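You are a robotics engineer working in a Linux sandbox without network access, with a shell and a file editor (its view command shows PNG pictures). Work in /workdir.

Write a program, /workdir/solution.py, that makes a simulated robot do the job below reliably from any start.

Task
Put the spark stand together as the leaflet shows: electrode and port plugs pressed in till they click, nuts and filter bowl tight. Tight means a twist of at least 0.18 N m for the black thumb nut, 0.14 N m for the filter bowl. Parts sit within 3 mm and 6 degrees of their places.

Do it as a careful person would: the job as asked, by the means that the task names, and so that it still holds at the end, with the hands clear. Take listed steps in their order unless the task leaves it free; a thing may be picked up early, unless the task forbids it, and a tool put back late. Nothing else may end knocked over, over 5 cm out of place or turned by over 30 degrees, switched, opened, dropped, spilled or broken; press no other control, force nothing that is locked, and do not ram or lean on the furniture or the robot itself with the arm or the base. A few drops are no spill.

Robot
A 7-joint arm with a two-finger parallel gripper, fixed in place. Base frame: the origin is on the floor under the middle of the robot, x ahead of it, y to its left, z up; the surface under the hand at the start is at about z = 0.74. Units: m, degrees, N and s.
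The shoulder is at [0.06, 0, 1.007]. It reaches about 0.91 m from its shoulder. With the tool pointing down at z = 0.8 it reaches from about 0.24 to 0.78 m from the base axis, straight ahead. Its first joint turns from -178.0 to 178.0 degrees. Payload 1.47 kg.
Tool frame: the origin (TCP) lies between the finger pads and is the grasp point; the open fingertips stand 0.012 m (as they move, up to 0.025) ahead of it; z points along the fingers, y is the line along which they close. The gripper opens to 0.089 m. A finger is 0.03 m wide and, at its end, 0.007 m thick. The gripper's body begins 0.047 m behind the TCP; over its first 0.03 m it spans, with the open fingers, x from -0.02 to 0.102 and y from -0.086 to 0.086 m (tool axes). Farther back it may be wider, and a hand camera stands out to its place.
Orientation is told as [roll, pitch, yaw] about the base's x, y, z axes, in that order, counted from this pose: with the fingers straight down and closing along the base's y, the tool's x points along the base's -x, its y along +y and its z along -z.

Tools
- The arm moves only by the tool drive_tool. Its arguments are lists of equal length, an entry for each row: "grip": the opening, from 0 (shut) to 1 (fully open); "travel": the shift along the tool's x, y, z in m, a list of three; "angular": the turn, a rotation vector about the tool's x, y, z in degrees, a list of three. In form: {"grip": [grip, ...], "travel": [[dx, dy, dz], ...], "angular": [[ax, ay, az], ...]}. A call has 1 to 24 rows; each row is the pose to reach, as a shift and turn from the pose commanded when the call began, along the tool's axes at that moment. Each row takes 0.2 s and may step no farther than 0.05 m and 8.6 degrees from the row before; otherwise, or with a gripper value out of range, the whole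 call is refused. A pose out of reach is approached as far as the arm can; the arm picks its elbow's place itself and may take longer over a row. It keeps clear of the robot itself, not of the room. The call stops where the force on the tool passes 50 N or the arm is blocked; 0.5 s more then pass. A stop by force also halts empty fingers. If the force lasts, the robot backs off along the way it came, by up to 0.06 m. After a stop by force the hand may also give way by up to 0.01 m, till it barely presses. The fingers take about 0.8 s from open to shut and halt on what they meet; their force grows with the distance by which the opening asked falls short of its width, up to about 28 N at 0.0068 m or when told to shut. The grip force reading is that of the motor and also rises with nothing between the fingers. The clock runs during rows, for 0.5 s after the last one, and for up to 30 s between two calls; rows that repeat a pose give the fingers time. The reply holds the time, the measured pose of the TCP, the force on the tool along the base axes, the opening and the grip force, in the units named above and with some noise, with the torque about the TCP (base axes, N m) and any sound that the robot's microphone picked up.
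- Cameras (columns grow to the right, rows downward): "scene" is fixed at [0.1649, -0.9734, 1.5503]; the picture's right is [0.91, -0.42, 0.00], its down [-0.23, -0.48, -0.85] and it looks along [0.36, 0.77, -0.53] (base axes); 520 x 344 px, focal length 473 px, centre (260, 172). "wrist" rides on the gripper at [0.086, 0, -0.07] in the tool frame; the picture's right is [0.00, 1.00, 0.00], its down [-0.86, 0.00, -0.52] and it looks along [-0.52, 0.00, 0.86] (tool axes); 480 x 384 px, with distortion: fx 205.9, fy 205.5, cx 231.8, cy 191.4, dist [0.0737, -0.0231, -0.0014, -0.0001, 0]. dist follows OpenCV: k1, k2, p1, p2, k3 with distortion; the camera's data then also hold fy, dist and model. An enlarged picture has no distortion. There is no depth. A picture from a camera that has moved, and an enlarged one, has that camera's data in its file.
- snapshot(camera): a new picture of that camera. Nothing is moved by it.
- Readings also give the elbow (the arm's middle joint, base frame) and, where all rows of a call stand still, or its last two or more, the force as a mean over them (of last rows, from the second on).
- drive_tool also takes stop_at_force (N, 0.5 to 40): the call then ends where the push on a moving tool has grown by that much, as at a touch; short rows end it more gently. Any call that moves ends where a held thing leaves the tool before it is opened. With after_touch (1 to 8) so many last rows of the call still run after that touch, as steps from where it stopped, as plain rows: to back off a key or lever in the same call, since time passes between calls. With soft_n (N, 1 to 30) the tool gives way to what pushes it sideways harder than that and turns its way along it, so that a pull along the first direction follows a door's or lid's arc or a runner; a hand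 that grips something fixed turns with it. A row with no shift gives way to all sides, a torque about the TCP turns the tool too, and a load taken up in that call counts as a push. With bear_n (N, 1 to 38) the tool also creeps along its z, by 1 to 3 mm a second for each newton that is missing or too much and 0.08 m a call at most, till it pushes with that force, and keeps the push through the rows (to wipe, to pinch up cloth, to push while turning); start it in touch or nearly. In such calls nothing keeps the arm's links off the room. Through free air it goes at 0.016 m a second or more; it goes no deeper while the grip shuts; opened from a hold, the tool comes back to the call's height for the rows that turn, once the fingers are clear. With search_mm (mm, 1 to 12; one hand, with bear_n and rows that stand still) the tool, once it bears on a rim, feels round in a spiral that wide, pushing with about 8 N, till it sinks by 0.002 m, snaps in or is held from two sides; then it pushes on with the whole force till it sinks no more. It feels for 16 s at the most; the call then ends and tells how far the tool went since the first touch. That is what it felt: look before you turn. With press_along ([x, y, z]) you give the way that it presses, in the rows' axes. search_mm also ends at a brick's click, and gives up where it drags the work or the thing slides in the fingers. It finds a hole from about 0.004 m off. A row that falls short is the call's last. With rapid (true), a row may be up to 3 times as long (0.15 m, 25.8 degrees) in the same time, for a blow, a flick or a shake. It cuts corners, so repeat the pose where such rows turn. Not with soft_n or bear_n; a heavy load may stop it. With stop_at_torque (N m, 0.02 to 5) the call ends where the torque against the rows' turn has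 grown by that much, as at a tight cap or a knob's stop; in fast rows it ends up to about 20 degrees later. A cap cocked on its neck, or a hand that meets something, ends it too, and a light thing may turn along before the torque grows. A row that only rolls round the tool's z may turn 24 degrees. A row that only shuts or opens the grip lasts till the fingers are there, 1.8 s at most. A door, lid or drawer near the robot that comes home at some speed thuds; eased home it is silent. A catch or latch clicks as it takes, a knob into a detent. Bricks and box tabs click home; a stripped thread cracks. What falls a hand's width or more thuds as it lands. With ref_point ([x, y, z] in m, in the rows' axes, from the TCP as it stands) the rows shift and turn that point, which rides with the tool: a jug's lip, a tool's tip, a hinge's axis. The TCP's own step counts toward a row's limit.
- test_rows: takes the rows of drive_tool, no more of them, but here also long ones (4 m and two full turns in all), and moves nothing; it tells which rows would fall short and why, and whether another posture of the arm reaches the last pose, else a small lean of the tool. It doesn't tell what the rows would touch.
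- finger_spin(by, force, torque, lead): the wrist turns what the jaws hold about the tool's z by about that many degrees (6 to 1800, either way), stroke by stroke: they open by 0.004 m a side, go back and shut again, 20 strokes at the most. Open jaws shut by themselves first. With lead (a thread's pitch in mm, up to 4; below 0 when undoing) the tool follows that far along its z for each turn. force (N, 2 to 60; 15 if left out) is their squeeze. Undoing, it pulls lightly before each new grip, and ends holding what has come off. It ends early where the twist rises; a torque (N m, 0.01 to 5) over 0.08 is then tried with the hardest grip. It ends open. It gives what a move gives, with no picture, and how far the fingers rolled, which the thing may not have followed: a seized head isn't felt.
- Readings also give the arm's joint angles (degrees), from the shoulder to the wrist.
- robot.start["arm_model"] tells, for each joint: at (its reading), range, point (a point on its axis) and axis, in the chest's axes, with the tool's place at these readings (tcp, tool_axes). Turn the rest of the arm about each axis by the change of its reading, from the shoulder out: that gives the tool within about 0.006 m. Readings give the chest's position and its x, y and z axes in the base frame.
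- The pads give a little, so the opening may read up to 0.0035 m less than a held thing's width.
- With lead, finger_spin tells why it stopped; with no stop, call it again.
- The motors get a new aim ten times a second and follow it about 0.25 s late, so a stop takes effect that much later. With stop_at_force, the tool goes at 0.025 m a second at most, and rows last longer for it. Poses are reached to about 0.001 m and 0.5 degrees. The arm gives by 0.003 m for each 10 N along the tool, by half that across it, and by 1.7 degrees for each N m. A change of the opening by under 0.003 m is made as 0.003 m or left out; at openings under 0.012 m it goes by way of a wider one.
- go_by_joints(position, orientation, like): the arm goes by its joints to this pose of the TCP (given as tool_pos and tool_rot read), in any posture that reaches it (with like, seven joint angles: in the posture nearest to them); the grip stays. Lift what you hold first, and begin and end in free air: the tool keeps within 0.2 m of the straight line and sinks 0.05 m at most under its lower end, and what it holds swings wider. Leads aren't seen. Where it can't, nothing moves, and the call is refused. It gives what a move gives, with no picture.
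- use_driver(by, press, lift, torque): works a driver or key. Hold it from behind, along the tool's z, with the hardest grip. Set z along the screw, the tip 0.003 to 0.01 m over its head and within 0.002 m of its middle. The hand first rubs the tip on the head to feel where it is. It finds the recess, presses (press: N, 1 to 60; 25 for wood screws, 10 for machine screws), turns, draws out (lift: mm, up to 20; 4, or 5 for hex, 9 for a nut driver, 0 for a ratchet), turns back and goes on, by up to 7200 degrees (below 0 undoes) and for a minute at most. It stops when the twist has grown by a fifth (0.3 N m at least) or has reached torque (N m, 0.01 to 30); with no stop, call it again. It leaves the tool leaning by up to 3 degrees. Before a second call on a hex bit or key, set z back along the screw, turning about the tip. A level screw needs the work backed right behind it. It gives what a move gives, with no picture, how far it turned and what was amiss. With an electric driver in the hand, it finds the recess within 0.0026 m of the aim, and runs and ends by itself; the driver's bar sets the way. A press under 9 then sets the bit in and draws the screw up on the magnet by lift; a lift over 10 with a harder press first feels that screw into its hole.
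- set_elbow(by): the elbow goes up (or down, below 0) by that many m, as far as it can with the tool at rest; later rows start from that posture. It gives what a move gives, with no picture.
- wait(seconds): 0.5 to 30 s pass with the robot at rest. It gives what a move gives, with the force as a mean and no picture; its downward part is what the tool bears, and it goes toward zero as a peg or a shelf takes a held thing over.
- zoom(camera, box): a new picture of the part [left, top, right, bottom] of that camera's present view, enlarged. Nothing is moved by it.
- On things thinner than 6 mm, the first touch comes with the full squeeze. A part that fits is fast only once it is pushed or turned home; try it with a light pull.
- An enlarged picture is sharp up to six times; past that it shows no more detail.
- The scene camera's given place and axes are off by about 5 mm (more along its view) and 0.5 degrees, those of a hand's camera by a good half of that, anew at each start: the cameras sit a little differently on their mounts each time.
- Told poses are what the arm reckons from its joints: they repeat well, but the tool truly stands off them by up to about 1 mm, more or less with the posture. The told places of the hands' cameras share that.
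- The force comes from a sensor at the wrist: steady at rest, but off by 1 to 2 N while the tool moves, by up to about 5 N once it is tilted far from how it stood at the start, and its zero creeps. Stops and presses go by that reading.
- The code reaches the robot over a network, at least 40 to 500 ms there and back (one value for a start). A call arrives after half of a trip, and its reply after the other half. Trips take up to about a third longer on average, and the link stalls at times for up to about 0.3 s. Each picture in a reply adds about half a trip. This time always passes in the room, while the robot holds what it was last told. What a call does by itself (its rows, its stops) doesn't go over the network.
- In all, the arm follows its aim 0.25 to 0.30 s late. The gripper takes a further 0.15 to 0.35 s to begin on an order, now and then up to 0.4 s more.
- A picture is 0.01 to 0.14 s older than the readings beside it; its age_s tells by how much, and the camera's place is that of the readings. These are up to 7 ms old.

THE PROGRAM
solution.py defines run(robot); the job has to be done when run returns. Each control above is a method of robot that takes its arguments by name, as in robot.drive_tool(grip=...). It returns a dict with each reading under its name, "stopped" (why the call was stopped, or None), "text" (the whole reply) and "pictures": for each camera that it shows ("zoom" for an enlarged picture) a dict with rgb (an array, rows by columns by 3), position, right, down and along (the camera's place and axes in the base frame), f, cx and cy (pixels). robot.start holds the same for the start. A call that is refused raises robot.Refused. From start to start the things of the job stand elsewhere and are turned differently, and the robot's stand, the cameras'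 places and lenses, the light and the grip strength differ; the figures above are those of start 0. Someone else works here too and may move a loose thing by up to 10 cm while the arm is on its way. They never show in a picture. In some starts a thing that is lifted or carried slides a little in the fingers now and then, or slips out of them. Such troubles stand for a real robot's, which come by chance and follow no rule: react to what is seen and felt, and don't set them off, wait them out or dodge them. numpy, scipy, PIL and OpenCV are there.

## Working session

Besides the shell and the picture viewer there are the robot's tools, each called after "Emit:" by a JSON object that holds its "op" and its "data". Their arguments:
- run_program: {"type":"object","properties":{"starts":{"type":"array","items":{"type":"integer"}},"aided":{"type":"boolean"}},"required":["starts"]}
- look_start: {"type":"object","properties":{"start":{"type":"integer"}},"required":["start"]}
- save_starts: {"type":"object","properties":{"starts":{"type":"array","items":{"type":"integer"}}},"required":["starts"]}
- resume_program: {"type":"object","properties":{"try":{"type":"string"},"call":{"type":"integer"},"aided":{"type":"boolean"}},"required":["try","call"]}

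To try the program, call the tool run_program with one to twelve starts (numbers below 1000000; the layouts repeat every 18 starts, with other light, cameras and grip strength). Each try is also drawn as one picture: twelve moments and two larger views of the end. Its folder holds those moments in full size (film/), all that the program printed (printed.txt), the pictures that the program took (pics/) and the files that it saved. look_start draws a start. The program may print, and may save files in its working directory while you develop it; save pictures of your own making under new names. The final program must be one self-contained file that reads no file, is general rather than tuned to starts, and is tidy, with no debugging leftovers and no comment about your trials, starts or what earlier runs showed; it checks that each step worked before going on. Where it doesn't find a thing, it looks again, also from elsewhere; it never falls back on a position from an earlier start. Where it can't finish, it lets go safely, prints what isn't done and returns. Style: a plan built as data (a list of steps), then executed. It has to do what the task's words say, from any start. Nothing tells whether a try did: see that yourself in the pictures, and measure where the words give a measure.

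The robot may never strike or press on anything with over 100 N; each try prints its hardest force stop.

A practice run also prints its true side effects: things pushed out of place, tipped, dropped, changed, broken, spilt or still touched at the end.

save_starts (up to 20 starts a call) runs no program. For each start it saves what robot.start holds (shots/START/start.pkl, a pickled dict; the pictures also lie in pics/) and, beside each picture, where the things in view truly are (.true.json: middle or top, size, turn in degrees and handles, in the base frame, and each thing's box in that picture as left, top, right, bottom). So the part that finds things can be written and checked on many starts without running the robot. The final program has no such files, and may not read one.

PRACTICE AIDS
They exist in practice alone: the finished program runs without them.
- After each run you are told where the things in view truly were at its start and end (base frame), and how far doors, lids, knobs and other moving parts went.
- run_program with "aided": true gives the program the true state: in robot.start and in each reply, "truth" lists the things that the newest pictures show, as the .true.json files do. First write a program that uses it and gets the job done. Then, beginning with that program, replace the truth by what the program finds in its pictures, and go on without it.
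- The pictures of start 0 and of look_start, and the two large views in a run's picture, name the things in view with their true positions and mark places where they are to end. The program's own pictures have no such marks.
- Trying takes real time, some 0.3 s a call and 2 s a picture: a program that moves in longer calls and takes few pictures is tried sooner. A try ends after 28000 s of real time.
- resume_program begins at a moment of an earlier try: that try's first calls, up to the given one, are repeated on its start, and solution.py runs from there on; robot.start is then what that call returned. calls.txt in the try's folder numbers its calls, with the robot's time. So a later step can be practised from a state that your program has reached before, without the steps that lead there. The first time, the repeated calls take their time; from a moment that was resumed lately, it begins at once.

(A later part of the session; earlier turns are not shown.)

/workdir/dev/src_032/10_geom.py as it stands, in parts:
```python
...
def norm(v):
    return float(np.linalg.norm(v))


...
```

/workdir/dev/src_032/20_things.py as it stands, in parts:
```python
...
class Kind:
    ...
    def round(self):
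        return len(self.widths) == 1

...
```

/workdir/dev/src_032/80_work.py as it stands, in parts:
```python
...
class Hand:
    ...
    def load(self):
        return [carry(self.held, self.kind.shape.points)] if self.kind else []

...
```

Emit:
{"op": "run_program", "data": {"starts": [36,37,50,51,52,53,54,55,56,57], "aided": true}}

```text
start 36: the program ran to its end; ended at 1589 s after 667 calls; force stops 0; side effects: none; picture: runs/040_start36/film.png
truly, at the start (base frame, m): spark stand base middle [0.647, 0.01, 0.788], turned -92.0 degrees; ceramic insulator middle [0.54, 0.353, 0.767], turned -96.0 degrees; sealing ring middle [0.632, 0.233, 0.762], turned -91.0 degrees; copper chamber ring middle [0.634, 0.328, 0.762], turned -91.0 degrees; sample table plate middle [0.71, 0.277, 0.764], turned -91.0 degrees; window slide middle [0.64, -0.3, 0.771], turned -90.0 degrees; filter cartridge middle [0.62, -0.167, 0.768], turned -56.0 degrees; brass electrode middle [0.562, 0.23, 0.779], turned -91.0 degrees; black thumb nut middle [0.672, -0.222, 0.757], turned 37.0 degrees; black thumb nut middle [0.712, -0.158, 0.757], turned -8.0 degrees; filter bowl middle [0.566, -0.21, 0.771], turned 2.0 degrees; blue port plug middle [0.544, -0.156, 0.759], turned 72.0 degrees; red port plug middle [0.752, -0.341, 0.759], turned 21.0 degrees; electrode rest middle [0.562, 0.23, 0.759], turned -91.0 degrees; spark chamber board middle [0.638, 0.278, 0.75], turned -91.0 degrees
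truly, at the end (base frame, m): spark stand base middle [0.647, 0.009, 0.788], turned -92.0 degrees; sealing ring middle [0.659, 0.06, 0.782], turned -49.0 degrees; copper chamber ring middle [0.66, 0.06, 0.797], turned -62.0 degrees; sample table plate middle [0.659, 0.061, 0.813], turned -91.0 degrees; window slide middle [0.64, -0.3, 0.771], turned -90.0 degrees; filter cartridge middle [0.62, -0.167, 0.768], turned -56.0 degrees; brass electrode middle [0.659, 0.061, 0.788], turned -63.0 degrees; black thumb nut middle [0.658, 0.021, 0.83], turned -158.0 degrees; black thumb nut middle [0.661, 0.101, 0.824], turned -31.0 degrees; filter bowl middle [0.566, -0.21, 0.771], turned 2.0 degrees; blue port plug middle [0.544, -0.156, 0.759], turned 76.0 degrees; red port plug middle [0.752, -0.341, 0.759], turned 13.0 degrees; spark stand leaflet middle [0.901, 0.002, 0.873], turned -88.0 degrees; electrode rest middle [0.562, 0.23, 0.759], turned -91.0 degrees; spark chamber board middle [0.638, 0.278, 0.75], turned -91.0 degrees; argon line board middle [0.64, -0.25, 0.75], turned -90.0 degrees
The electrode was heard to pop out.
Setback in the step to take off the black thumb nut: the black thumb nut slipped out
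Setback in the step to take off the black thumb nut: the base is not where it was
Setback in the step to take off the black thumb nut: the base does not look as it should
Setback in the step to take off the black thumb nut: the base does not look as it should
Setback in the step to take off the black thumb nut: the base does not look as it should
Setback in the step to take off the black thumb nut: the base does not look as it should
Setback in the step to take off the black thumb nut: the base does not look as it should
Setback in the step to take off the black thumb nut: the base does not look as it should
Setback in the step to take off the black thumb nut: the base does not look as it should
Setback in the step to take off the black thumb nut: the base does not look as it should
Not done: take off the black thumb nut, take off the sample table plate, take off the copper chamber ring, fit the brass electrode, fit the copper chamber ring, fit the sample table plate, fit the black thumb nut, fit the black thumb nut, tighten the black thumb nuts, fit the window slide, fit the filter cartridge, fit the filter bowl, tighten the filter bowl, fit the blue port plug, fit the red port plug

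start 37: the program ran to its end; ended at 4129 s after 1358 calls; force stops 1, the hardest at 50 N; side effects: none; picture: runs/040_start37/film.png
truly, at the start (base frame, m): spark stand base middle [0.542, -0.135, 0.788], turned -164.0 degrees; ceramic insulator middle [0.591, 0.242, 0.767], turned -81.0 degrees; sealing ring middle [0.595, 0.14, 0.762], turned -83.0 degrees; copper chamber ring middle [0.678, 0.103, 0.762], turned 22.0 degrees; sample table plate middle [0.666, 0.193, 0.764], turned -83.0 degrees; window slide middle [0.59, -0.4, 0.771], turned -90.0 degrees; filter cartridge middle [0.646, -0.272, 0.768], turned -174.0 degrees; brass electrode middle [0.526, 0.126, 0.779], turned -83.0 degrees; black thumb nut middle [0.678, -0.355, 0.757], turned 158.0 degrees; black thumb nut middle [0.62, -0.349, 0.757], turned 144.0 degrees; filter bowl middle [0.548, -0.291, 0.771], turned -50.0 degrees; blue port plug middle [0.515, -0.362, 0.766], turned -90.0 degrees; red port plug middle [0.714, -0.248, 0.749], turned -108.0 degrees; electrode rest middle [0.526, 0.126, 0.759], turned -83.0 degrees; spark chamber board middle [0.594, 0.185, 0.75], turned -83.0 degrees
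truly, at the end (base frame, m): spark stand base middle [0.529, -0.131, 0.788], turned -163.0 degrees; sealing ring middle [0.581, -0.126, 0.782], turned -112.0 degrees; sample table plate middle [0.582, -0.126, 0.813], turned -164.0 degrees; window slide middle [0.59, -0.4, 0.771], turned -90.0 degrees; filter cartridge middle [0.646, -0.272, 0.768], turned -174.0 degrees; black thumb nut middle [0.387, 0.002, 0.747], turned -41.0 degrees; black thumb nut middle [0.62, -0.115, 0.83], turned -80.0 degrees; filter bowl middle [0.543, -0.296, 0.771], turned -138.0 degrees; blue port plug middle [0.515, -0.362, 0.766], turned -90.0 degrees; red port plug middle [0.714, -0.248, 0.749], turned -108.0 degrees; argon line board middle [0.59, -0.35, 0.75], turned -90.0 degrees; spark stand leaflet middle [0.844, -0.115, 0.873], turned -91.0 degrees; plug stand middle [0.515, -0.362, 0.756], turned -90.0 degrees; plug stand middle [0.515, -0.417, 0.756], turned -90.0 degrees
Setback in the step to fit the copper chamber ring: the arm was stopped on its way: stopped in row 7: the held thing left the tool; the commanded pose is now the measured one
The electrode was heard to pop out.
Setback in the step to take off the black thumb nut: the black thumb nut slipped out
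Setback in the step to take off the sample table plate: there is no room to put down the sample table plate
Setback in the step to take off the copper chamber ring: the base is not where it was
Setback in the step to fit the brass electrode: the brass electrode is not to be seen
Setback in the step to fit the brass electrode: the brass electrode is not to be seen
Setback in the step to fit the brass electrode: the brass electrode is not to be seen
Setback in the step to fit the brass electrode: the brass electrode is not to be seen
Setback in the step to fit the brass electrode: the brass electrode is not to be seen
Setback in the step to fit the brass electrode: the brass electrode is not to be seen
Setback in the step to fit the brass electrode: the brass electrode is not to be seen
Setback in the step to fit the brass electrode: the brass electrode is not to be seen
Setback in the step to fit the brass electrode: the brass electrode is not to be seen
Not done: fit the brass electrode, fit the copper chamber ring, fit the sample table plate, fit the black thumb nut, fit the black thumb nut, tighten the black thumb nuts, fit the window slide, fit the filter cartridge, fit the filter bowl, tighten the filter bowl, fit the blue port plug, fit the red port plug

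start 50: the program ran to its end; ended at 4224 s after 1364 calls; force stops 0; side effects: none; picture: runs/040_start50/film.png
truly, at the start (base frame, m): spark stand base middle [0.517, 0.079, 0.788], turned 165.0 degrees; ceramic insulator middle [0.531, 0.318, 0.767], turned 86.0 degrees; sealing ring middle [0.589, 0.262, 0.762], turned -99.0 degrees; copper chamber ring middle [0.537, 0.389, 0.762], turned 58.0 degrees; sample table plate middle [0.672, 0.295, 0.764], turned -99.0 degrees; window slide middle [0.59, -0.25, 0.771], turned -90.0 degrees; filter cartridge middle [0.647, -0.068, 0.758], turned 122.0 degrees; brass electrode middle [0.519, 0.267, 0.779], turned -99.0 degrees; black thumb nut middle [0.649, -0.167, 0.757], turned -73.0 degrees; black thumb nut middle [0.673, -0.118, 0.757], turned 93.0 degrees; filter bowl middle [0.515, -0.145, 0.776], turned -90.0 degrees; blue port plug middle [0.606, -0.206, 0.759], turned -108.0 degrees; red port plug middle [0.711, -0.247, 0.752], turned 35.0 degrees; plug stand middle [0.515, -0.267, 0.756], turned -90.0 degrees; plug stand middle [0.515, -0.212, 0.756], turned -90.0 degrees; argon line board middle [0.59, -0.2, 0.75], turned -90.0 degrees
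truly, at the end (base frame, m): spark stand base middle [0.512, 0.078, 0.788], turned 164.0 degrees; ceramic insulator middle [0.559, 0.054, 0.779], turned 54.0 degrees; sample table plate middle [0.56, 0.055, 0.813], turned 164.0 degrees; window slide middle [0.59, -0.25, 0.771], turned -90.0 degrees; filter cartridge middle [0.647, -0.068, 0.758], turned 122.0 degrees; brass electrode middle [0.56, 0.054, 0.787], turned -128.0 degrees; black thumb nut middle [0.521, 0.065, 0.83], turned -95.0 degrees; black thumb nut middle [0.385, -0.031, 0.747], turned 167.0 degrees; filter bowl middle [0.515, -0.145, 0.776], turned -90.0 degrees; blue port plug middle [0.606, -0.206, 0.759], turned -108.0 degrees; red port plug middle [0.711, -0.247, 0.752], turned 35.0 degrees; spark stand leaflet middle [0.851, 0.06, 0.873], turned -89.0 degrees; argon line board middle [0.59, -0.2, 0.75], turned -90.0 degrees; plug stand middle [0.515, -0.212, 0.756], turned -90.0 degrees; electrode rest middle [0.519, 0.267, 0.759], turned -99.0 degrees; spark chamber board middle [0.601, 0.306, 0.75], turned -99.0 degrees
The electrode was heard to pop out.
Setback in the step to take off the black thumb nut: the black thumb nut slipped out
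Setback in the step to take off the sample table plate: there is no room to put down the sample table plate
Setback in the step to take off the copper chamber ring: the base is not where it was
Setback in the step to fit the brass electrode: the brass electrode is not to be seen
Setback in the step to fit the brass electrode: the brass electrode is not to be seen
Setback in the step to fit the brass electrode: the brass electrode is not to be seen
Setback in the step to fit the brass electrode: the brass electrode is not to be seen
Setback in the step to fit the brass electrode: the brass electrode is not to be seen
Setback in the step to fit the brass electrode: the brass electrode is not to be seen
Setback in the step to fit the brass electrode: the brass electrode is not to be seen
Setback in the step to fit the brass electrode: the brass electrode is not to be seen
Setback in the step to fit the brass electrode: the brass electrode is not to be seen
Not done: fit the brass electrode, fit the copper chamber ring, fit the sample table plate, fit the black thumb nut, fit the black thumb nut, tighten the black thumb nuts, fit the window slide, fit the filter cartridge, fit the filter bowl, tighten the filter bowl, fit the blue port plug, fit the red port plug

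start 51: the program ran to its end; ended at 1831 s after 844 calls; force stops 0; side effects: none; picture: runs/040_start51/film.png
truly, at the start (base frame, m): spark stand base middle [0.592, 0.068, 0.788], turned -66.0 degrees; ceramic insulator middle [0.495, 0.435, 0.755], turned 87.0 degrees; sealing ring middle [0.644, 0.294, 0.762], turned -85.0 degrees; copper chamber ring middle [0.643, 0.362, 0.762], turned -108.0 degrees; sample table plate middle [0.717, 0.345, 0.764], turned -85.0 degrees; window slide middle [0.64, -0.25, 0.771], turned -90.0 degrees; filter cartridge middle [0.621, -0.081, 0.751], turned -170.0 degrees; brass electrode middle [0.574, 0.284, 0.779], turned -85.0 degrees; black thumb nut middle [0.645, -0.151, 0.757], turned -44.0 degrees; black thumb nut middle [0.718, -0.25, 0.757], turned -90.0 degrees; filter bowl middle [0.54, -0.122, 0.771], turned -112.0 degrees; blue port plug middle [0.683, -0.199, 0.759], turned -170.0 degrees; red port plug middle [0.732, -0.316, 0.749], turned -79.0 degrees; plug stand middle [0.565, -0.212, 0.756], turned -90.0 degrees; electrode rest middle [0.574, 0.284, 0.759], turned -85.0 degrees
truly, at the end (base frame, m): spark stand base middle [0.592, 0.068, 0.788], turned -66.0 degrees; sealing ring middle [0.581, 0.119, 0.782], turned -167.0 degrees; copper chamber ring middle [0.58, 0.12, 0.797], turned 100.0 degrees; sample table plate middle [0.58, 0.118, 0.813], turned -66.0 degrees; window slide middle [0.623, 0.049, 0.779], turned -66.0 degrees; brass electrode middle [0.58, 0.12, 0.788], turned -151.0 degrees; black thumb nut middle [0.564, 0.156, 0.824], turned -93.0 degrees; black thumb nut middle [0.596, 0.083, 0.824], turned -162.0 degrees; filter bowl middle [0.648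, -0.004, 0.791], turned -99.0 degrees; blue port plug middle [0.567, 0.022, 0.772], turned 127.0 degrees; red port plug middle [0.591, -0.033, 0.772], turned -63.0 degrees; plug stand middle [0.565, -0.212, 0.756], turned -90.0 degrees; argon line board middle [0.64, -0.2, 0.75], turned -90.0 degrees; plug stand middle [0.565, -0.267, 0.756], turned -90.0 degrees; spark stand leaflet middle [0.896, 0.067, 0.873], turned -93.0 degrees; electrode rest middle [0.574, 0.284, 0.759], turned -85.0 degrees
Setback in the step to fit the copper chamber ring: the arm was stopped on its way: stopped in row 6: the held thing left the tool; the commanded pose is now the measured one

start 52: the program ran to its end; ended at 4509 s after 1257 calls; force stops 0; side effects: none; picture: runs/040_start52/film.png
truly, at the start (base frame, m): spark stand base middle [0.535, 0.011, 0.788], turned -11.0 degrees; ceramic insulator middle [0.489, 0.296, 0.767], turned 92.0 degrees; sealing ring middle [0.598, 0.176, 0.762], turned -87.0 degrees; copper chamber ring middle [0.605, 0.326, 0.759], turned -21.0 degrees; sample table plate middle [0.673, 0.225, 0.764], turned -87.0 degrees; window slide middle [0.59, -0.35, 0.771], turned -90.0 degrees; filter cartridge middle [0.622, -0.281, 0.768], turned -10.0 degrees; brass electrode middle [0.529, 0.167, 0.779], turned -87.0 degrees; black thumb nut middle [0.59, -0.164, 0.747], turned 115.0 degrees; black thumb nut middle [0.676, -0.234, 0.757], turned 134.0 degrees; filter bowl middle [0.538, -0.225, 0.771], turned -3.0 degrees; blue port plug middle [0.544, -0.168, 0.749], turned 174.0 degrees; red port plug middle [0.615, -0.384, 0.759], turned 153.0 degrees; electrode rest middle [0.529, 0.167, 0.759], turned -87.0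 degrees; plug stand middle [0.515, -0.312, 0.756], turned -90.0 degrees; spark chamber board middle [0.601, 0.221, 0.75], turned -87.0 degrees
truly, at the end (base frame, m): spark stand base middle [0.525, 0.01, 0.788], turned -9.0 degrees; sealing ring middle [0.476, 0.028, 0.782], turned -96.0 degrees; copper chamber ring middle [0.475, 0.027, 0.797], turned -110.0 degrees; sample table plate middle [0.475, 0.028, 0.813], turned 170.0 degrees; window slide middle [0.59, -0.35, 0.771], turned -90.0 degrees; filter cartridge middle [0.622, -0.281, 0.768], turned -10.0 degrees; black thumb nut middle [0.436, 0.035, 0.83], turned -62.0 degrees; black thumb nut middle [0.515, 0.022, 0.83], turned -16.0 degrees; filter bowl middle [0.538, -0.231, 0.771], turned -88.0 degrees; blue port plug middle [0.544, -0.168, 0.749], turned 174.0 degrees; red port plug middle [0.613, -0.383, 0.759], turned 151.0 degrees; spark stand leaflet middle [0.856, -0.003, 0.873], turned -93.0 degrees; argon line board middle [0.59, -0.3, 0.75], turned -90.0 degrees; electrode rest middle [0.529, 0.167, 0.759], turned -87.0 degrees; plug stand middle [0.515, -0.312, 0.756], turned -90.0 degrees; spark chamber board middle [0.601, 0.221, 0.75], turned -87.0 degrees
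The electrode was heard to pop out.
Setback in the step to take off the black thumb nut: the black thumb nut slipped out
Setback in the step to take off the black thumb nut: the black thumb nut slipped out
Setback in the step to take off the sample table plate: there is no room to put down the sample table plate
Setback in the step to take off the copper chamber ring: the base is not where it was
Setback in the step to fit the brass electrode: the brass electrode is not to be seen
Setback in the step to fit the brass electrode: the brass electrode is not to be seen
Setback in the step to fit the brass electrode: the brass electrode is not to be seen
Setback in the step to fit the brass electrode: the brass electrode is not to be seen
Setback in the step to fit the brass electrode: the brass electrode is not to be seen
Setback in the step to fit the brass electrode: the brass electrode is not to be seen
Setback in the step to fit the brass electrode: the brass electrode is not to be seen
Setback in the step to fit the brass electrode: the brass electrode is not to be seen
Setback in the step to fit the brass electrode: the brass electrode is not to be seen
Not done: fit the brass electrode, fit the copper chamber ring, fit the sample table plate, fit the black thumb nut, fit the black thumb nut, tighten the black thumb nuts, fit the window slide, fit the filter cartridge, fit the filter bowl, tighten the filter bowl, fit the blue port plug, fit the red port plug

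start 53: the program ran to its end; ended at 1622 s after 751 calls; force stops 0; side effects: none; picture: runs/040_start53/film.png
truly, at the start (base frame, m): spark stand base middle [0.391, -0.496, 0.788], turned -51.0 degrees; ceramic insulator middle [0.649, -0.319, 0.767], turned 83.0 degrees; sealing ring middle [0.531, -0.39, 0.762], turned -136.0 degrees; copper chamber ring middle [0.696, -0.371, 0.762], turned 138.0 degrees; sample table plate middle [0.617, -0.415, 0.764], turned -136.0 degrees; window slide middle [0.17, -0.735, 0.771], turned -135.0 degrees; filter cartridge middle [0.174, -0.684, 0.768], turned -10.0 degrees; brass electrode middle [0.479, -0.343, 0.779], turned -136.0 degrees; black thumb nut middle [0.284, -0.684, 0.757], turned -94.0 degrees; black thumb nut middle [0.209, -0.636, 0.757], turned -31.0 degrees; filter bowl middle [0.171, -0.589, 0.771], turned 104.0 degrees; blue port plug middle [0.303, -0.635, 0.749], turned -131.0 degrees; red port plug middle [0.105, -0.694, 0.766], turned -135.0 degrees; electrode rest middle [0.479, -0.343, 0.759], turned -136.0 degrees
truly, at the end (base frame, m): spark stand base middle [0.391, -0.496, 0.788], turned -51.0 degrees; sealing ring middle [0.366, -0.45, 0.782], turned -159.0 degrees; copper chamber ring middle [0.366, -0.45, 0.797], turned 86.0 degrees; sample table plate middle [0.365, -0.451, 0.813], turned 129.0 degrees; window slide middle [0.425, -0.507, 0.779], turned -51.0 degrees; brass electrode middle [0.366, -0.45, 0.787], turned -146.0 degrees; black thumb nut middle [0.391, -0.481, 0.824], turned -165.0 degrees; black thumb nut middle [0.34, -0.419, 0.824], turned -104.0 degrees; filter bowl middle [0.463, -0.55, 0.791], turned 26.0 degrees; blue port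 plug middle [0.378, -0.548, 0.772], turned 175.0 degrees; red port plug middle [0.416, -0.594, 0.772], turned -139.0 degrees; spark stand leaflet middle [0.514, -0.752, 0.873], turned -137.0 degrees; argon line board middle [0.205, -0.7, 0.75], turned -135.0 degrees; electrode rest middle [0.478, -0.341, 0.759], turned -136.0 degrees; plug stand middle [0.144, -0.655, 0.756], turned -135.0 degrees; spark chamber board middle [0.567, -0.363, 0.75], turned -136.0 degrees
Setback in the step to fit the brass electrode: the brass electrode slipped out
Setback in the step to fit the sample table plate: the fingers cannot get at the sample table plate

start 54: the program ran to its end; ended at 3881 s after 1295 calls; force stops 0; side effects: none; picture: runs/040_start54/film.png
truly, at the start (base frame, m): spark stand base middle [0.647, 0.01, 0.788], turned -92.0 degrees; ceramic insulator middle [0.54, 0.353, 0.767], turned -96.0 degrees; sealing ring middle [0.632, 0.233, 0.762], turned -91.0 degrees; copper chamber ring middle [0.634, 0.328, 0.762], turned -91.0 degrees; sample table plate middle [0.71, 0.277, 0.764], turned -91.0 degrees; window slide middle [0.64, -0.3, 0.771], turned -90.0 degrees; filter cartridge middle [0.62, -0.167, 0.768], turned -56.0 degrees; brass electrode middle [0.562, 0.23, 0.779], turned -91.0 degrees; black thumb nut middle [0.672, -0.222, 0.757], turned 37.0 degrees; black thumb nut middle [0.712, -0.158, 0.757], turned -8.0 degrees; filter bowl middle [0.566, -0.21, 0.771], turned 2.0 degrees; blue port plug middle [0.544, -0.156, 0.759], turned 72.0 degrees; red port plug middle [0.752, -0.341, 0.759], turned 21.0 degrees; plug stand middle [0.565, -0.262, 0.756], turned -90.0 degrees; plug stand middle [0.565, -0.317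, 0.756], turned -90.0 degrees; argon line board middle [0.64, -0.25, 0.75], turned -90.0 degrees
truly, at the end (base frame, m): spark stand base middle [0.643, 0.01, 0.788], turned -90.0 degrees; sealing ring middle [0.655, 0.062, 0.782], turned -61.0 degrees; copper chamber ring middle [0.655, 0.062, 0.797], turned 179.0 degrees; sample table plate middle [0.654, 0.062, 0.813], turned -90.0 degrees; window slide middle [0.64, -0.3, 0.771], turned -90.0 degrees; filter cartridge middle [0.62, -0.167, 0.768], turned -56.0 degrees; black thumb nut middle [0.653, 0.022, 0.824], turned 67.0 degrees; black thumb nut middle [0.654, 0.102, 0.83], turned -101.0 degrees; filter bowl middle [0.566, -0.21, 0.771], turned 2.0 degrees; blue port plug middle [0.544, -0.156, 0.759], turned 72.0 degrees; argon line board middle [0.64, -0.25, 0.75], turned -90.0 degrees; electrode rest middle [0.562, 0.23, 0.759], turned -91.0 degrees; spark stand leaflet middle [0.901, 0.002, 0.873], turned -88.0 degrees; spark chamber board middle [0.638, 0.278, 0.75], turned -91.0 degrees
The electrode was heard to pop out.
Setback in the step to take off the black thumb nut: the black thumb nut slipped out
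Setback in the step to take off the black thumb nut: the black thumb nut slipped out
Setback in the step to take off the sample table plate: the base is not where it was
Setback in the step to fit the brass electrode: the brass electrode is not to be seen
Setback in the step to fit the brass electrode: the brass electrode is not to be seen
Setback in the step to fit the brass electrode: the brass electrode is not to be seen
Setback in the step to fit the brass electrode: the brass electrode is not to be seen
Setback in the step to fit the brass electrode: the brass electrode is not to be seen
Setback in the step to fit the brass electrode: the brass electrode is not to be seen
Setback in the step to fit the brass electrode: the brass electrode is not to be seen
Setback in the step to fit the brass electrode: the brass electrode is not to be seen
Setback in the step to fit the brass electrode: the brass electrode is not to be seen
Not done: fit the brass electrode, fit the copper chamber ring, fit the sample table plate, fit the black thumb nut, fit the black thumb nut, tighten the black thumb nuts, fit the window slide, fit the filter cartridge, fit the filter bowl, tighten the filter bowl, fit the blue port plug, fit the red port plug

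start 55: the program ran to its end; ended at 4043 s after 1318 calls; force stops 2, the hardest at 50 N; side effects: none; picture: runs/040_start55/film.png
truly, at the start (base frame, m): spark stand base middle [0.542, -0.135, 0.788], turned -164.0 degrees; ceramic insulator middle [0.591, 0.242, 0.767], turned -81.0 degrees; sealing ring middle [0.595, 0.14, 0.762], turned -83.0 degrees; copper chamber ring middle [0.678, 0.103, 0.762], turned 22.0 degrees; sample table plate middle [0.666, 0.193, 0.764], turned -83.0 degrees; window slide middle [0.59, -0.4, 0.771], turned -90.0 degrees; filter cartridge middle [0.646, -0.272, 0.768], turned -174.0 degrees; brass electrode middle [0.526, 0.126, 0.779], turned -83.0 degrees; black thumb nut middle [0.678, -0.355, 0.757], turned 158.0 degrees; black thumb nut middle [0.62, -0.349, 0.757], turned 144.0 degrees; filter bowl middle [0.548, -0.291, 0.771], turned -50.0 degrees; blue port plug middle [0.515, -0.362, 0.766], turned -90.0 degrees; red port plug middle [0.714, -0.248, 0.749], turned -108.0 degrees; plug stand middle [0.515, -0.362, 0.756], turned -90.0 degrees; argon line board middle [0.59, -0.35, 0.75], turned -90.0 degrees; plug stand middle [0.515, -0.417, 0.756], turned -90.0 degrees
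truly, at the end (base frame, m): spark stand base middle [0.536, -0.132, 0.788], turned -163.0 degrees; sealing ring middle [0.589, -0.126, 0.783], turned -113.0 degrees; copper chamber ring middle [0.587, -0.127, 0.797], turned -81.0 degrees; sample table plate middle [0.588, -0.126, 0.813], turned -164.0 degrees; window slide middle [0.59, -0.4, 0.771], turned -90.0 degrees; filter cartridge middle [0.646, -0.272, 0.768], turned -174.0 degrees; black thumb nut middle [0.55, -0.138, 0.824], turned 154.0 degrees; black thumb nut middle [0.627, -0.114, 0.83], turned -176.0 degrees; filter bowl middle [0.554, -0.288, 0.771], turned 34.0 degrees; blue port plug middle [0.515, -0.362, 0.766], turned -90.0 degrees; red port plug middle [0.714, -0.248, 0.749], turned -108.0 degrees; plug stand middle [0.515, -0.417, 0.756], turned -90.0 degrees; plug stand middle [0.515, -0.362, 0.756], turned -90.0 degrees; argon line board middle [0.59, -0.35, 0.75], turned -90.0 degrees
Setback in the step to fit the ceramic insulator: the arm was stopped on its way: stopped in row 10: the force on the tool passed its limit at 50 N (the readings are from after the stop); the commanded pose is now the measured one
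The electrode was heard to pop out.
Setback in the step to take off the black thumb nut: the black thumb nut slipped out
Setback in the step to take off the black thumb nut: the black thumb nut slipped out
Setback in the step to take off the sample table plate: there is no room to put down the sample table plate
Setback in the step to take off the copper chamber ring: the arm was stopped on its way: stopped in row 8: the force on the tool passed its limit at 50 N (the readings are from after the stop); the commanded pose is now the measured one
Setback in the step to take off the copper chamber ring: the base is not where it was
Setback in the step to fit the brass electrode: the brass electrode is not to be seen
Setback in the step to fit the brass electrode: the brass electrode is not to be seen
Setback in the step to fit the brass electrode: the brass electrode is not to be seen
Setback in the step to fit the brass electrode: the brass electrode is not to be seen
Setback in the step to fit the brass electrode: the brass electrode is not to be seen
Setback in the step to fit the brass electrode: the brass electrode is not to be seen
Setback in the step to fit the brass electrode: the brass electrode is not to be seen
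Setback in the step to fit the brass electrode: the brass electrode is not to be seen
Setback in the step to fit the brass electrode: the brass electrode is not to be seen
Not done: fit the brass electrode, fit the copper chamber ring, fit the sample table plate, fit the black thumb nut, fit the black thumb nut, tighten the black thumb nuts, fit the window slide, fit the filter cartridge, fit the filter bowl, tighten the filter bowl, fit the blue port plug, fit the red port plug

start 56: the program ran to its end; ended at 1552 s after 735 calls; force stops 2, the hardest at 70 N; side effects: none; picture: runs/040_start56/film.png
truly, at the start (base frame, m): spark stand base middle [0.579, 0.018, 0.788], turned -84.0 degrees; ceramic insulator middle [0.533, 0.353, 0.767], turned 6.0 degrees; sealing ring middle [0.635, 0.225, 0.762], turned -90.0 degrees; copper chamber ring middle [0.686, 0.373, 0.759], turned 81.0 degrees; sample table plate middle [0.712, 0.27, 0.764], turned -90.0 degrees; window slide middle [0.644, -0.303, 0.771], turned -91.0 degrees; filter cartridge middle [0.542, -0.169, 0.768], turned -36.0 degrees; brass electrode middle [0.565, 0.22, 0.779], turned -90.0 degrees; black thumb nut middle [0.723, -0.204, 0.757], turned -91.0 degrees; black thumb nut middle [0.657, -0.263, 0.757], turned -175.0 degrees; filter bowl middle [0.601, -0.142, 0.767], turned 42.0 degrees; blue port plug middle [0.582, -0.222, 0.759], turned -71.0 degrees; red port plug middle [0.743, -0.157, 0.759], turned -175.0 degrees; plug stand middle [0.569, -0.264, 0.756], turned -91.0 degrees; plug stand middle [0.569, -0.319, 0.756], turned -91.0 degrees; argon line board middle [0.645, -0.253, 0.75], turned -91.0 degrees
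truly, at the end (base frame, m): spark stand base middle [0.579, 0.018, 0.788], turned -84.0 degrees; sealing ring middle [0.583, 0.071, 0.782], turned -42.0 degrees; copper chamber ring middle [0.583, 0.072, 0.797], turned 98.0 degrees; sample table plate middle [0.582, 0.071, 0.813], turned -84.0 degrees; window slide middle [0.603, -0.01, 0.779], turned -84.0 degrees; brass electrode middle [0.583, 0.071, 0.788], turned -159.0 degrees; black thumb nut middle [0.588, 0.031, 0.824], turned 159.0 degrees; black thumb nut middle [0.579, 0.11, 0.824], turned 174.0 degrees; filter bowl middle [0.611, -0.067, 0.791], turned 168.0 degrees; blue port plug middle [0.541, -0.019, 0.772], turned 148.0 degrees; red port plug middle [0.548, -0.078, 0.772], turned -101.0 degrees; plug stand middle [0.569, -0.263, 0.756], turned -91.0 degrees; argon line board middle [0.645, -0.252, 0.75], turned -91.0 degrees; plug stand middle [0.569, -0.318, 0.756], turned -91.0 degrees; electrode rest middle [0.565, 0.22, 0.759], turned -90.0 degrees; spark stand leaflet middle [0.892, -0.008, 0.873], turned -88.0 degrees
Setback in the step to fit the ceramic insulator: the arm was stopped on its way: stopped in row 9: the force on the tool passed its limit at 70 N (the readings are from after the stop); the commanded pose is now the measured one
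Setback in the step to fit the ceramic insulator: the arm was stopped on its way: stopped in row 10: the force on the tool passed its limit at 50 N (the readings are from after the stop); the commanded pose is now the measured one

start 57: the program ran to its end; ended at 1935 s after 716 calls; force stops 0; side effects: none; picture: runs/040_start57/film.png
truly, at the start (base frame, m): spark stand base middle [0.649, 0.077, 0.788], turned -88.0 degrees; ceramic insulator middle [0.516, 0.443, 0.754], turned -154.0 degrees; sealing ring middle [0.635, 0.275, 0.762], turned -90.0 degrees; copper chamber ring middle [0.634, 0.397, 0.762], turned 165.0 degrees; sample table plate middle [0.712, 0.32, 0.764], turned -90.0 degrees; window slide middle [0.64, -0.25, 0.771], turned -90.0 degrees; filter cartridge middle [0.558, -0.077, 0.751], turned -6.0 degrees; brass electrode middle [0.565, 0.27, 0.779], turned -90.0 degrees; black thumb nut middle [0.63, -0.14, 0.757], turned -32.0 degrees; black thumb nut middle [0.651, -0.204, 0.757], turned 106.0 degrees; filter bowl middle [0.565, -0.145, 0.776], turned -90.0 degrees; blue port plug middle [0.512, -0.066, 0.749], turned -12.0 degrees; red port plug middle [0.735, -0.295, 0.759], turned 34.0 degrees; electrode rest middle [0.565, 0.27, 0.759], turned -90.0 degrees; spark chamber board middle [0.64, 0.32, 0.75], turned -90.0 degrees
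truly, at the end (base frame, m): spark stand base middle [0.649, 0.077, 0.788], turned -88.0 degrees; sealing ring middle [0.658, 0.128, 0.782], turned -57.0 degrees; copper chamber ring middle [0.658, 0.129, 0.797], turned -132.0 degrees; sample table plate middle [0.657, 0.13, 0.813], turned 93.0 degrees; window slide middle [0.64, -0.25, 0.771], turned -90.0 degrees; filter cartridge middle [0.558, -0.077, 0.751], turned -6.0 degrees; brass electrode middle [0.657, 0.129, 0.788], turned -60.0 degrees; black thumb nut middle [0.659, 0.089, 0.83], turned 161.0 degrees; black thumb nut middle [0.656, 0.169, 0.824], turned 101.0 degrees; filter bowl middle [0.565, -0.145, 0.776], turned -90.0 degrees; blue port plug middle [0.512, -0.066, 0.749], turned -12.0 degrees; red port plug middle [0.737, -0.295, 0.759], turned 27.0 degrees; electrode rest middle [0.565, 0.27, 0.759], turned -90.0 degrees; spark stand leaflet middle [0.891, -0.022, 0.873], turned -87.0 degrees; spark chamber board middle [0.64, 0.32, 0.75], turned -90.0 degrees; argon line board middle [0.64, -0.2, 0.75], turned -90.0 degrees
The electrode was heard to pop out.
Setback in the step to take off the black thumb nut: the black thumb nut slipped out
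Setback in the step to take off the black thumb nut: the base is not where it was
Setback in the step to take off the black thumb nut: the base does not look as it should
Setback in the step to take off the black thumb nut: the base does not look as it should
Setback in the step to take off the black thumb nut: the base does not look as it should
Setback in the step to take off the black thumb nut: the base does not look as it should
Setback in the step to take off the black thumb nut: the base does not look as it should
Setback in the step to take off the black thumb nut: the base is not where it was
Setback in the step to take off the black thumb nut: the base does not look as it should
Setback in the step to take off the black thumb nut: the base does not look as it should
Not done: take off the black thumb nut, take off the sample table plate, take off the copper chamber ring, fit the brass electrode, fit the copper chamber ring, fit the sample table plate, fit the black thumb nut, fit the black thumb nut, tighten the black thumb nuts, fit the window slide, fit the filter cartridge, fit the filter bowl, tighten the filter bowl, fit the blue port plug, fit the red port plug
```

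```bash
cd /workdir; for d in runs/040_start*; do echo ${d: -2} forced=$(grep -c FORCED $d/log.txt) pops=$(grep -c "pop'" $d/log.txt) $(grep -E '^# (spun)' $d/log.txt | head -2 | cut -c8- | tr '\n' ' ') '|' $(grep -E '^# push' $d/log.txt | sed -n 2p | cut -c8-) '|' $(grep -E '^# hold' $d/log.txt | cut -c8- | tr -s ' ' | tr '\n' ' ') '|' $(grep -B1 -E '^# hold' $d/log.txt | grep -E '^# (turned|stroke)' | awk '{print $2,$5}' | tr '\n' ' '); done
```

```text
36 forced=1 pops=0 -96 -149 | [ 2.65 0.49 -3.68] | True [ 3 23 26] True [-22 6 4 16 11 27 39] |
37 forced=1 pops=0 -104 -153 | [ 1.14 -1.64 -3.95] | True [ 4 2 29 31] True [-17 -8 3 19 22 32] |
50 forced=1 pops=1 -99 -136 | [-1.42 -2.19 -2.02] | True [ 1 12 20 31] True [ -7 -15 -6 11 5 24 21] |
51 forced=0 pops=0 -106 -138 | [ 1.73 0.92 -3.63] | True [-19 12 12 34 36] True [12 17 7 32 16 1 18 22] True [25 26] |
52 forced=1 pops=0 -106 -139 | [ 0.23 2.89 -3.15] | True [-16 7 20 18 22] True [-18 -13 9 6 25 29] |
53 forced=0 pops=0 -107 -135 | [ 1.13 1.89 -1.99] | True [11 19 29 32] True [ -8 -17 5 15 29 26] True [26 25] |
54 forced=1 pops=0 -110 -149 | [ 2.36 -0.83 -3.55] | True [ 0 5 10 29 34] True [-13 12 22 33] |
55 forced=1 pops=0 -107 -149 | [ 0.59 -1.92 -3.33] | True [-1 -2 10 32 24] True [-11 -5 21 24] |
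56 forced=0 pops=0 -97 -138 | [ 2.79 -0.25 -3.57] | True [17 19 11 33 37] True [18 17 9 21 22] True [26 23] |
57 forced=1 pops=0 -112 -138 | [ 3.12 0.19 -4.12] | True [-12 -21 15 9 24 35] True [ 1 11 18 25 32] |
```

```bash
cd /workdir; for s in 55 56; do n=$(grep -n 'SETBACK' runs/040_start$s/log.txt | head -1| cut -d: -f1); sed -n "$((n-12)),$((n+12))p" runs/040_start$s/log.txt | grep -v zoom | sed "s/drive {'n': //; s/ T\[[^]]*\]//; s/(the readings.*//" | cut -c1-200; echo; done
```

```text
# held [-0.1  0.1 -0.2] 0.71 [ 0.2  0.1 -0.5 -0. ] 0.72 
# base [-0.1 -0.1  0.2] -0.01 0.78
40 110.5 3, 'g': 0.0, 'd': [0.1, 0.0, 5.6]} -> [595.1, -130.2, 828.8] [-0.1, 0.1, 166.0] F[0.11, -0.11, -0.47] o29.5 g28.1 q[-17, 25, 4, 108, -2, 47, 2] 
41 111.8 3, 'g': 0.0, 'd': [0.0, 0.0, 0.0]} -> [595.0, -130.1, 829.2] [0.2, -0.3, 166.0] F[-0.03, -0.06, -0.34] o29.5 g28.0 q[-17, 25, 4, 108, -3, 48, 2] 
# miss [-0.16  0.1 ]
42 115.8 16, 'g': 0.0, 'd': [0.1, -0.1, 24.0], 'stop_at_force': 4} -> [595.4, -129.9, 808.4] [0.2, -0.3, 166.0] F[-0.1, -0.1, 0.6] o29.5 g27.5 q[-17, 27, 4, 108, -3, 45, 2] {'stopped': "stopped in row
# left 0.2
43 117.4 2, 'g': 42.0, 'd': [0.0, 0.0, 0.0]} -> [595.4, -129.9, 808.4] [0.2, -0.3, 166.0] F[-0.06, -0.08, 0.57] o41.6 g0.0 q[-17, 27, 4, 108, -3, 45, 2] 
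44 118.8 3, 'g': 42.0, 'd': [-0.1, 0.1, -20.0]} -> [594.7, -130.0, 828.4] [0.2, -0.3, 166.0] F[-0.14, -0.17, 0.44] o41.6 g0.1 q[-17, 25, 4, 108, -2, 48, 2] 
45 121.5 10, 'g': 42.0, 'd': [-52.0, 1.8, -14.1]} -> [542.6, -119.3, 851.2] [0.2, 30.0, 167.6] F[-10.17, 1.86, 13.28] o41.6 g0.0 q[-18, 5, 5, 147, 5, -2, -6] {'stopped': 'stopped in row 10: the force 
# SETBACK the arm was stopped on its way: stopped in row 10: the force on the tool passed its limit at 50 N 
46 122.8 3, 'g': 42.0, 'd': [15.0, 0.1, -26.0]} -> [543.0, -119.1, 882.1] [0.1, 30.0, 167.5] F[0.37, 0.95, -0.21] o41.6 g0.0 q[-18, 0, 4, 146, 4, 4, -5] {'stops so far': '1, the hardest at 50 N'}
# ===== ceramic insulator
47 124.7 5, 'g': 42.0, 'd': [-18.5, -0.5, 30.8]} -> [541.9, -119.5, 845.0] [0.1, 29.7, 167.8] F[-0.04, -0.5, 0.61] o42.0 g1.3 q[-20, 6, 6, 147, 6, -3, -7] {'stops so far': '1, the hardest at 50 N'}
49 128.1 12, 'g': 42.0, 'd': [62.8, -4.7, 13.7]} -> [603.5, -126.6, 865.6] [-0.2, -14.8, -162.3] F[0.02, -0.28, 0.33] o41.6 g0.1 q[-15, 33, 6, 86, -10, 74, -23] {'stops so far': '1, the hardest at 50 
51 135.5 24, 'g': 42.0, 'd': [-15.4, 4.5, 4.3]} -> [589.3, -135.7, 865.1] [0.1, -14.9, 47.9] F[0.1, -0.12, -0.3] o41.6 g0.0 q[-7, 18, -13, 114, 25, 45, 96] {'stops so far': '1, the hardest at 50 N'}
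# found [ 595.2 -130.2  780.3] 0 0.63
53 139.9 3, 'g': 42.0, 'd': [-5.2, 0.0, -19.3]} -> [589.2, -136.0, 885.6] [-0.1, -15.0, 47.8] F[0.09, -0.04, -0.13] o41.6 g0.2 q[-6, 16, -13, 113, 24, 48, 98] {'stops so far': '1, the hardest at 50 N'
54 142.6 9, 'g': 42.0, 'd': [-47.1, -0.2, 56.4]} -> [633.8, -92.4, 849.6] [-1.1, 30.1, 47.1] F[2.74, -0.65, 9.5] o42.8 g2.7 q[13, 46, -20, 73, -9, 82, 132] {'stops so far': '1, the hardest at 50 N'}

# held [-0.3 -0.1  0. ] 0.73 [-0.5 -0.1  0.2 -0. ] 0.73 
# base [ 0.1  0.  -0.2] 0.04 0.83
38 105.7 3, 'g': 0.0, 'd': [0.4, 0.0, 5.9]} -> [583.5, 70.4, 829.0] [-0.1, 0.1, -113.5] F[0.32, -0.42, -0.47] o29.5 g28.0 q[-21, 24, 31, 113, -17, 47, -47] 
39 106.9 3, 'g': 0.0, 'd': [0.0, 0.0, 0.0]} -> [583.4, 70.6, 828.8] [-0.5, 0.4, -113.5] F[0.23, -0.4, -0.51] o29.5 g27.9 q[-21, 24, 31, 113, -16, 47, -48] 
# miss [-0.03  0.28]
40 110.8 16, 'g': 0.0, 'd': [-0.1, 0.2, 24.0], 'stop_at_force': 4} -> [583.7, 70.6, 807.9] [-0.4, 0.4, -113.5] F[0.2, -0.3, 0.6] o29.5 g28.4 q[-20, 27, 30, 114, -18, 44, -47] {'stopped': "stopped in r
# left 0.3
41 112.4 2, 'g': 42.0, 'd': [0.0, 0.0, 0.0]} -> [583.7, 70.6, 807.9] [-0.4, 0.4, -113.5] F[0.21, -0.28, 0.29] o42.0 g0.0 q[-20, 27, 30, 114, -18, 44, -47] 
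42 113.6 3, 'g': 42.0, 'd': [0.1, -0.1, -20.0]} -> [583.3, 70.5, 828.3] [-0.4, 0.4, -113.5] F[0.1, -0.34, 0.36] o42.0 g0.0 q[-21, 24, 31, 113, -16, 47, -48] 
43 115.9 9, 'g': 42.0, 'd': [-52.4, -0.1, -14.8]} -> [561.5, 23.1, 853.6] [-0.2, 30.3, -113.1] F[-2.86, -2.2, 11.71] o42.0 g1.2 q[-48, 16, 43, 128, 32, 36, -99] {'stopped': 'stopped in row 9: the forc
# SETBACK the arm was stopped on its way: stopped in row 9: the force on the tool passed its limit at 70 N 
44 117.1 3, 'g': 42.0, 'd': [15.1, -0.1, -25.9]} -> [562.0, 23.2, 883.0] [-0.3, 30.2, -113.1] F[-0.27, -0.84, 0.08] o42.0 g0.1 q[-48, 11, 43, 126, 33, 41, -98] {'stops so far': '1, the hardest at 70 N
# ===== ceramic insulator
45 118.8 5, 'g': 42.0, 'd': [-20.4, 1.2, 31.2]} -> [563.0, 20.1, 846.9] [0.3, 29.9, -112.9] F[2.12, -1.86, 0.56] o42.5 g1.1 q[-47, 16, 42, 128, 32, 35, -100] {'stops so far': '1, the hardest at 70 N'}
47 121.5 10, 'g': 42.0, 'd': [63.3, -0.5, 15.4]} -> [585.8, 78.8, 864.2] [-0.1, -15.2, -113.1] F[0.42, -0.03, 0.28] o42.0 g0.1 q[-11, 28, 29, 100, -27, 68, -38] {'stops so far': '1, the hardest at 70 
# found [583.   70.7 780. ] 0 0.73
49 124.3 3, 'g': 42.0, 'd': [-5.2, -0.0, -19.3]} -> [586.1, 79.1, 884.6] [-0.1, -15.2, -113.1] F[0.18, -0.02, 0.6] o42.0 g0.1 q[-11, 26, 29, 99, -26, 70, -39] {'stops so far': '1, the hardest at 70 N'
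50 126.8 10, 'g': 42.0, 'd': [-48.1, 0.1, 56.2]} -> [561.7, 21.9, 852.6] [-0.5, 30.2, -113.5] F[-2.57, -3.92, 8.07] o42.0 g0.2 q[-49, 16, 44, 128, 31, 36, -98] {'stopped': 'stopped in row 10: the forc
# SETBACK the arm was stopped on its way: stopped in row 10: the force on the tool passed its limit at 50 N 
51 128.0 3, 'g': 42.0, 'd': [15.1, -0.2, -25.9]} -> [561.7, 22.3, 882.8] [-0.6, 30.2, -113.4] F[-0.32, -0.61, 0.13] o42.0 g0.0 q[-50, 12, 44, 126, 33, 41, -97] {'stops so far': '2, the hardest at 70 N
# ===== ceramic insulator
```

```bash
cd /workdir; n=$(grep -n "pop'" runs/040_start50/log.txt | head -1| cut -d: -f1); head -$n runs/040_start50/log.txt | grep -E '^# (=====|stroke|turned|push|seat)' | tail -12 | cut -c1-90; sed -n "$((n-1)),$((n))p" runs/040_start50/log.txt | sed "s/drive {'n': //; s/ q\[[^]]*\]//" | cut -c1-170; echo; n=$(grep -n "===== off" runs/040_start36/log.txt | head -1| cut -d: -f1); sed -n "$((n+19)),$((n+36))p" runs/040_start36/log.txt | grep -v zoom| sed "s/drive {'n': //; s/ q\[[^]]*\]//; s/ T\[[^]]*\]//" | cut -c1-250
```

```text
# stroke 0.1 90 -46 26.0 [4 2 4 5 3 5] 
# stroke 0.1 141 42 28.0 [5 5 6 7 6 9] 
# stroke 0.1 135 -1 26.0 [5 5 5 5 7 1] 
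# turned 0.1 143 43 28.0 [ 0 16 14] 
# turned 0.1 171 35 26.0 [10 15  5  6 15 20] 
# stroke 0.35 188 62 26.0 [10  4  9  3 -2 22] 
# stroke 0.35 216 77 26.3 [26 35 23 33 24 27] 
# turned 0.35 216 87 26.3 [27 23 23 31 41 41] 
# turned 0.35 231 90 26.9 [44 29 25 27 41 42] 
# turned 0.35 222 93 26.3 [26 29 40 26 38 44] 
# turned 0.35 231 93 26.0 [11 39 35 32 43 45] 
# ===== off black thumb nut
511 1100.5 3, 'g': 0.0, 'd': [0.0, 0.0, 0.0]} -> [525.9, 66.7, 844.9] [0.3, -0.1, -117.3] F[0.35, 0.18, 1.2] T[-0.03, 0.13, -0.09] o26.3 g27.4 
512 1101.7 3, 'g': 0.0, 'd': [0.0, 0.0, 0.0]} -> [525.9, 66.8, 845.0] [0.4, -0.4, -109.3] F[0.25, -0.26, 0.97] T[0.02, 0.01, -0.1] o26.3 g28.6 {'heard': 'pop'}

505 1103.2 3, 'g': 0.0, 'd': [0.0, 0.0, 0.0]} -> [657.8, 21.4, 844.5] [0.2, 0.0, -93.9] F[0.05, 0.98, 1.57] o26.0 g27.3 
506 1104.6 2, 'g': 40.0, 'd': [0.0, 0.0, 0.0]} -> [657.8, 21.4, 844.5] [0.1, 0.0, -93.9] F[-0.18, 0.86, 0.93] o40.0 g0.0 
507 1108.1 14, 'g': 40.0, 'd': [0.1, -0.2, -0.1]} -> [657.0, 21.7, 844.8] [0.0, 0.1, 178.3] F[-0.77, 1.1, 1.06] o40.5 g0.0 
508 1174.4 finge {'by': -1800.0, 'force': 15, 'torque': 0.5, 'lead': -1.0} -> [658.2, 21.7, 848.1] [-0.7, 0.1, 7.9] F[-0.43, 1.46, 0.86] o40.5 g0.1 {'fingers rolled': -910.0, 'strokes': 6}
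509 1236.9 finge {'by': -1610.0, 'force': 15, 'torque': 0.5, 'lead': -1.0} -> [657.6, 21.4, 850.8] [-0.5, 0.0, 7.9] F[-0.16, 1.23, 1.39] o39.2 g0.1 {'fingers rolled': -720.0, 'strokes': 5}
510 1296.2 finge {'by': -890.0, 'force': 15, 'torque': 0.5, 'lead': -1.0} -> [657.9, 21.9, 858.4] [0.0, -0.5, 8.1] F[-0.2, 1.0, 0.7] o26.0 g27.9 {'stopped': 'it has come off its thread and is still held', 'fingers rolled': -720.0, 'strokes': 5}
511 1297.8 2, 'g': 40.0, 'd': [0.0, 0.0, 0.0]} -> [657.9, 21.9, 858.4] [0.0, -0.5, 8.1] F[-0.25, 1.14, 1.05] o40.5 g0.2 
512 1303.3 24, 'g': 40.0, 'd': [0.4, -0.5, -19.6]} -> [657.7, 22.0, 878.1] [-0.1, 0.0, -160.1] F[0.0, 1.1, 1.8] o40.5 g0.0 
513 1305.2 6, 'g': 40.0, 'd': [-0.1, 0.0, 2.0]} -> [657.5, 21.6, 875.6] [-0.1, 0.0, 178.2] F[-0.05, 1.24, 1.58] o40.0 g0.1 
# base [-0.1  0.1 -0.1] 0.04 0.5
515 1307.2 5, 'g': 40.0, 'd': [-0.2, 0.3, -0.3]} -> [657.4, 21.5, 875.8] [-0.1, 0.1, 177.8] F[-0.3, 1.36, 1.23] o40.5 g0.1 
# recheck [-0.04  0.    0.  ] 0.84
517 1309.5 7, 'g': 40.0, 'd': [-0.1, 0.1, 25.2], 'stop_at_force': 6} -> [657.4, 20.5, 850.9] [-0.1, 0.0, 177.8] F[-0.3, 1.7, 1.6] o40.0 g0.0 
518 1310.8 3, 'g': 40.0, 'd': [0.0, 0.0, 0.0]} -> [657.4, 20.6, 851.0] [-0.1, 0.1, 177.8] F[-0.33, 1.8, 1.62] o40.0 g0.1 
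519 1312.0 3, 'g': 40.0, 'd': [-0.0, -1.0, 0.0]} -> [657.4, 22.1, 851.1] [-0.1, 0.1, 177.8] F[-0.24, 1.4, 1.45] o40.5 g0.1 
520 1313.3 3, 'g': 40.0, 'd': [0.0, 1.0, 0.0]} -> [657.3, 20.8, 851.0] [-0.1, 0.1, 177.8] F[-0.12, 1.38, 1.56] o40.5 g0.2 
```

```bash
cd /workdir; cat > dev/bump.py <<'EOF'
import re,sys,glob,numpy as np
for d in sorted(sum((glob.glob('runs/%s_start*'%r) for r in sys.argv[1:]),[])):
    step='';out=[];prev=''
    for l in open(d+'/log.txt'):
        if l.startswith('# ====='): step=l[8:].strip()[:12]
        if 'FORCED' in l: break
        m=re.search(r" drive \{'n': (\d+), 'g': ([\d.]+), 'd': (\[[^\]]*\])\} -> .* F(\[[^\]]*\]) .* o([\d.]+) g([-\d.]+)",l)
        if m:
            F=np.array(eval(m.group(4))); g=float(m.group(2)); gf=float(m.group(6))
            if g>0 and (np.linalg.norm(F)>5.5 or gf>1.0) : out.append(f"{l.split()[0]}:{step}:F{np.linalg.norm(F):.0f}g{gf:.0f}")
    print(d[5:],len(out),' '.join(out[:6]))
EOF
python3 dev/bump.py 017 032 040
```

```text
017_start15 0 
017_start16 0 
017_start17 0 
017_start36 0 
017_start38 0 
017_start40 0 
017_start41 0 
017_start42 0 
017_start44 0 
017_start49 0 
032_start36 0 
032_start37 0 
032_start39 0 
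032_start43 0 
032_start45 0 
032_start46 0 
032_start47 0 
032_start48 1 48:ceramic insu:F11g3
040_start36 0 
040_start37 0 
040_start50 0 
040_start51 0 
040_start52 0 
040_start53 0 
040_start54 0 
040_start55 3 45:ceramic insu:F17g0 47:ceramic insu:F1g1 54:ceramic insu:F10g3
040_start56 5 43:ceramic insu:F12g1 45:ceramic insu:F3g1 50:ceramic insu:F9g0 52:ceramic insu:F3g2 57:ceramic insu:F4g2
040_start57 0 
```

```bash
cd /workdir; awk '/===== sample/{f=1} /===== black/{f=0} f' runs/040_start53/log.txt | grep '^#' | cut -c1-110 | head -14; cat > dev/reg2.py <<'EOF'
import pickle,cv2,numpy as np,sys,glob
rows=[]
for d in sorted(glob.glob('runs/%s_start*'%sys.argv[1])):
    z=pickle.load(open(d+'/zooms.pkl','rb')); a,b=z[0][0],z[1][0]; k=z[0][1]
    ga,gb=[cv2.GaussianBlur(cv2.cvtColor(x,cv2.COLOR_RGB2GRAY).astype(np.float32),(0,0),1) for x in (a,b)]
    rows.append(cv2.resize(np.hstack([a,np.dstack([ga,gb,gb]).astype(np.uint8)]),None,fx=.5,fy=.5,interpolation=cv2.INTER_AREA))
    hsv=cv2.cvtColor(a,cv2.COLOR_RGB2HSV); m=np.uint8((hsv[...,1]<45)&(hsv[...,2]>120)); m=cv2.morphologyEx(m,cv2.MORPH_OPEN,np.ones((5,5)))
    n,lab,st,c=cv2.connectedComponentsWithStats(m); i=1+np.argmin([np.hypot(*(c[j]-(260,160)))+1e3*(st[j,4]<2000) for j in range(1,n)])
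    mask=cv2.dilate(np.uint8(lab==i),np.ones((7,7)))&cv2.erode(np.uint8(abs(ga-gb)<45),np.ones((9,9)))
    w=np.eye(2,3,dtype=np.float32); cc,w=cv2.findTransformECC(ga,gb,w,cv2.MOTION_TRANSLATION,(3,50,1e-5),mask,1)
    print(d[-2:],(w[:,2]*k).round(2),round(cc,3),st[i,4])
EOF
python3 dev/reg2.py 040
```

```text
# ===== sample table plate
# found [ 615.8 -415.3  763. ] 0 0.9
# SETBACK the fingers cannot get at the sample table plate
# ===== sample table plate
# found [ 615.3 -415.6  763.5] 0 0.9
# move 0 [24, 6, 0]
# recheck [0.32 0.97 0.  ] 0.85
# held [ 0.7 -0.3  0.3] 0.78 [ 0.7 -0.3  0.4  0. ] 0.79 
# base [ 0.4 -0.1  0. ] 0.19 0.84
# miss [ 0.94 -0.  ]
# left 0.1
# push [-0.21 -0.02 -2.28]
# push [ 1.13  1.89 -1.99]
# push [ 1.87  1.71 -1.45]
36 [0.03 0.18] 0.992 8823
37 [0.04 0.08] 0.99 24222
50 [0.12 0.17] 0.98 11614
51 [0.04 0.3 ] 0.992 12687
52 [-0.07  0.38] 0.968 8564
53 [-0.12  0.16] 0.941 25836
54 [-0.11  0.19] 0.99 11530
55 [ 0.05 -0.01] 0.978 24995
56 [0.01 0.35] 0.991 12113
57 [-0.03  0.4 ] 0.992 7416
```

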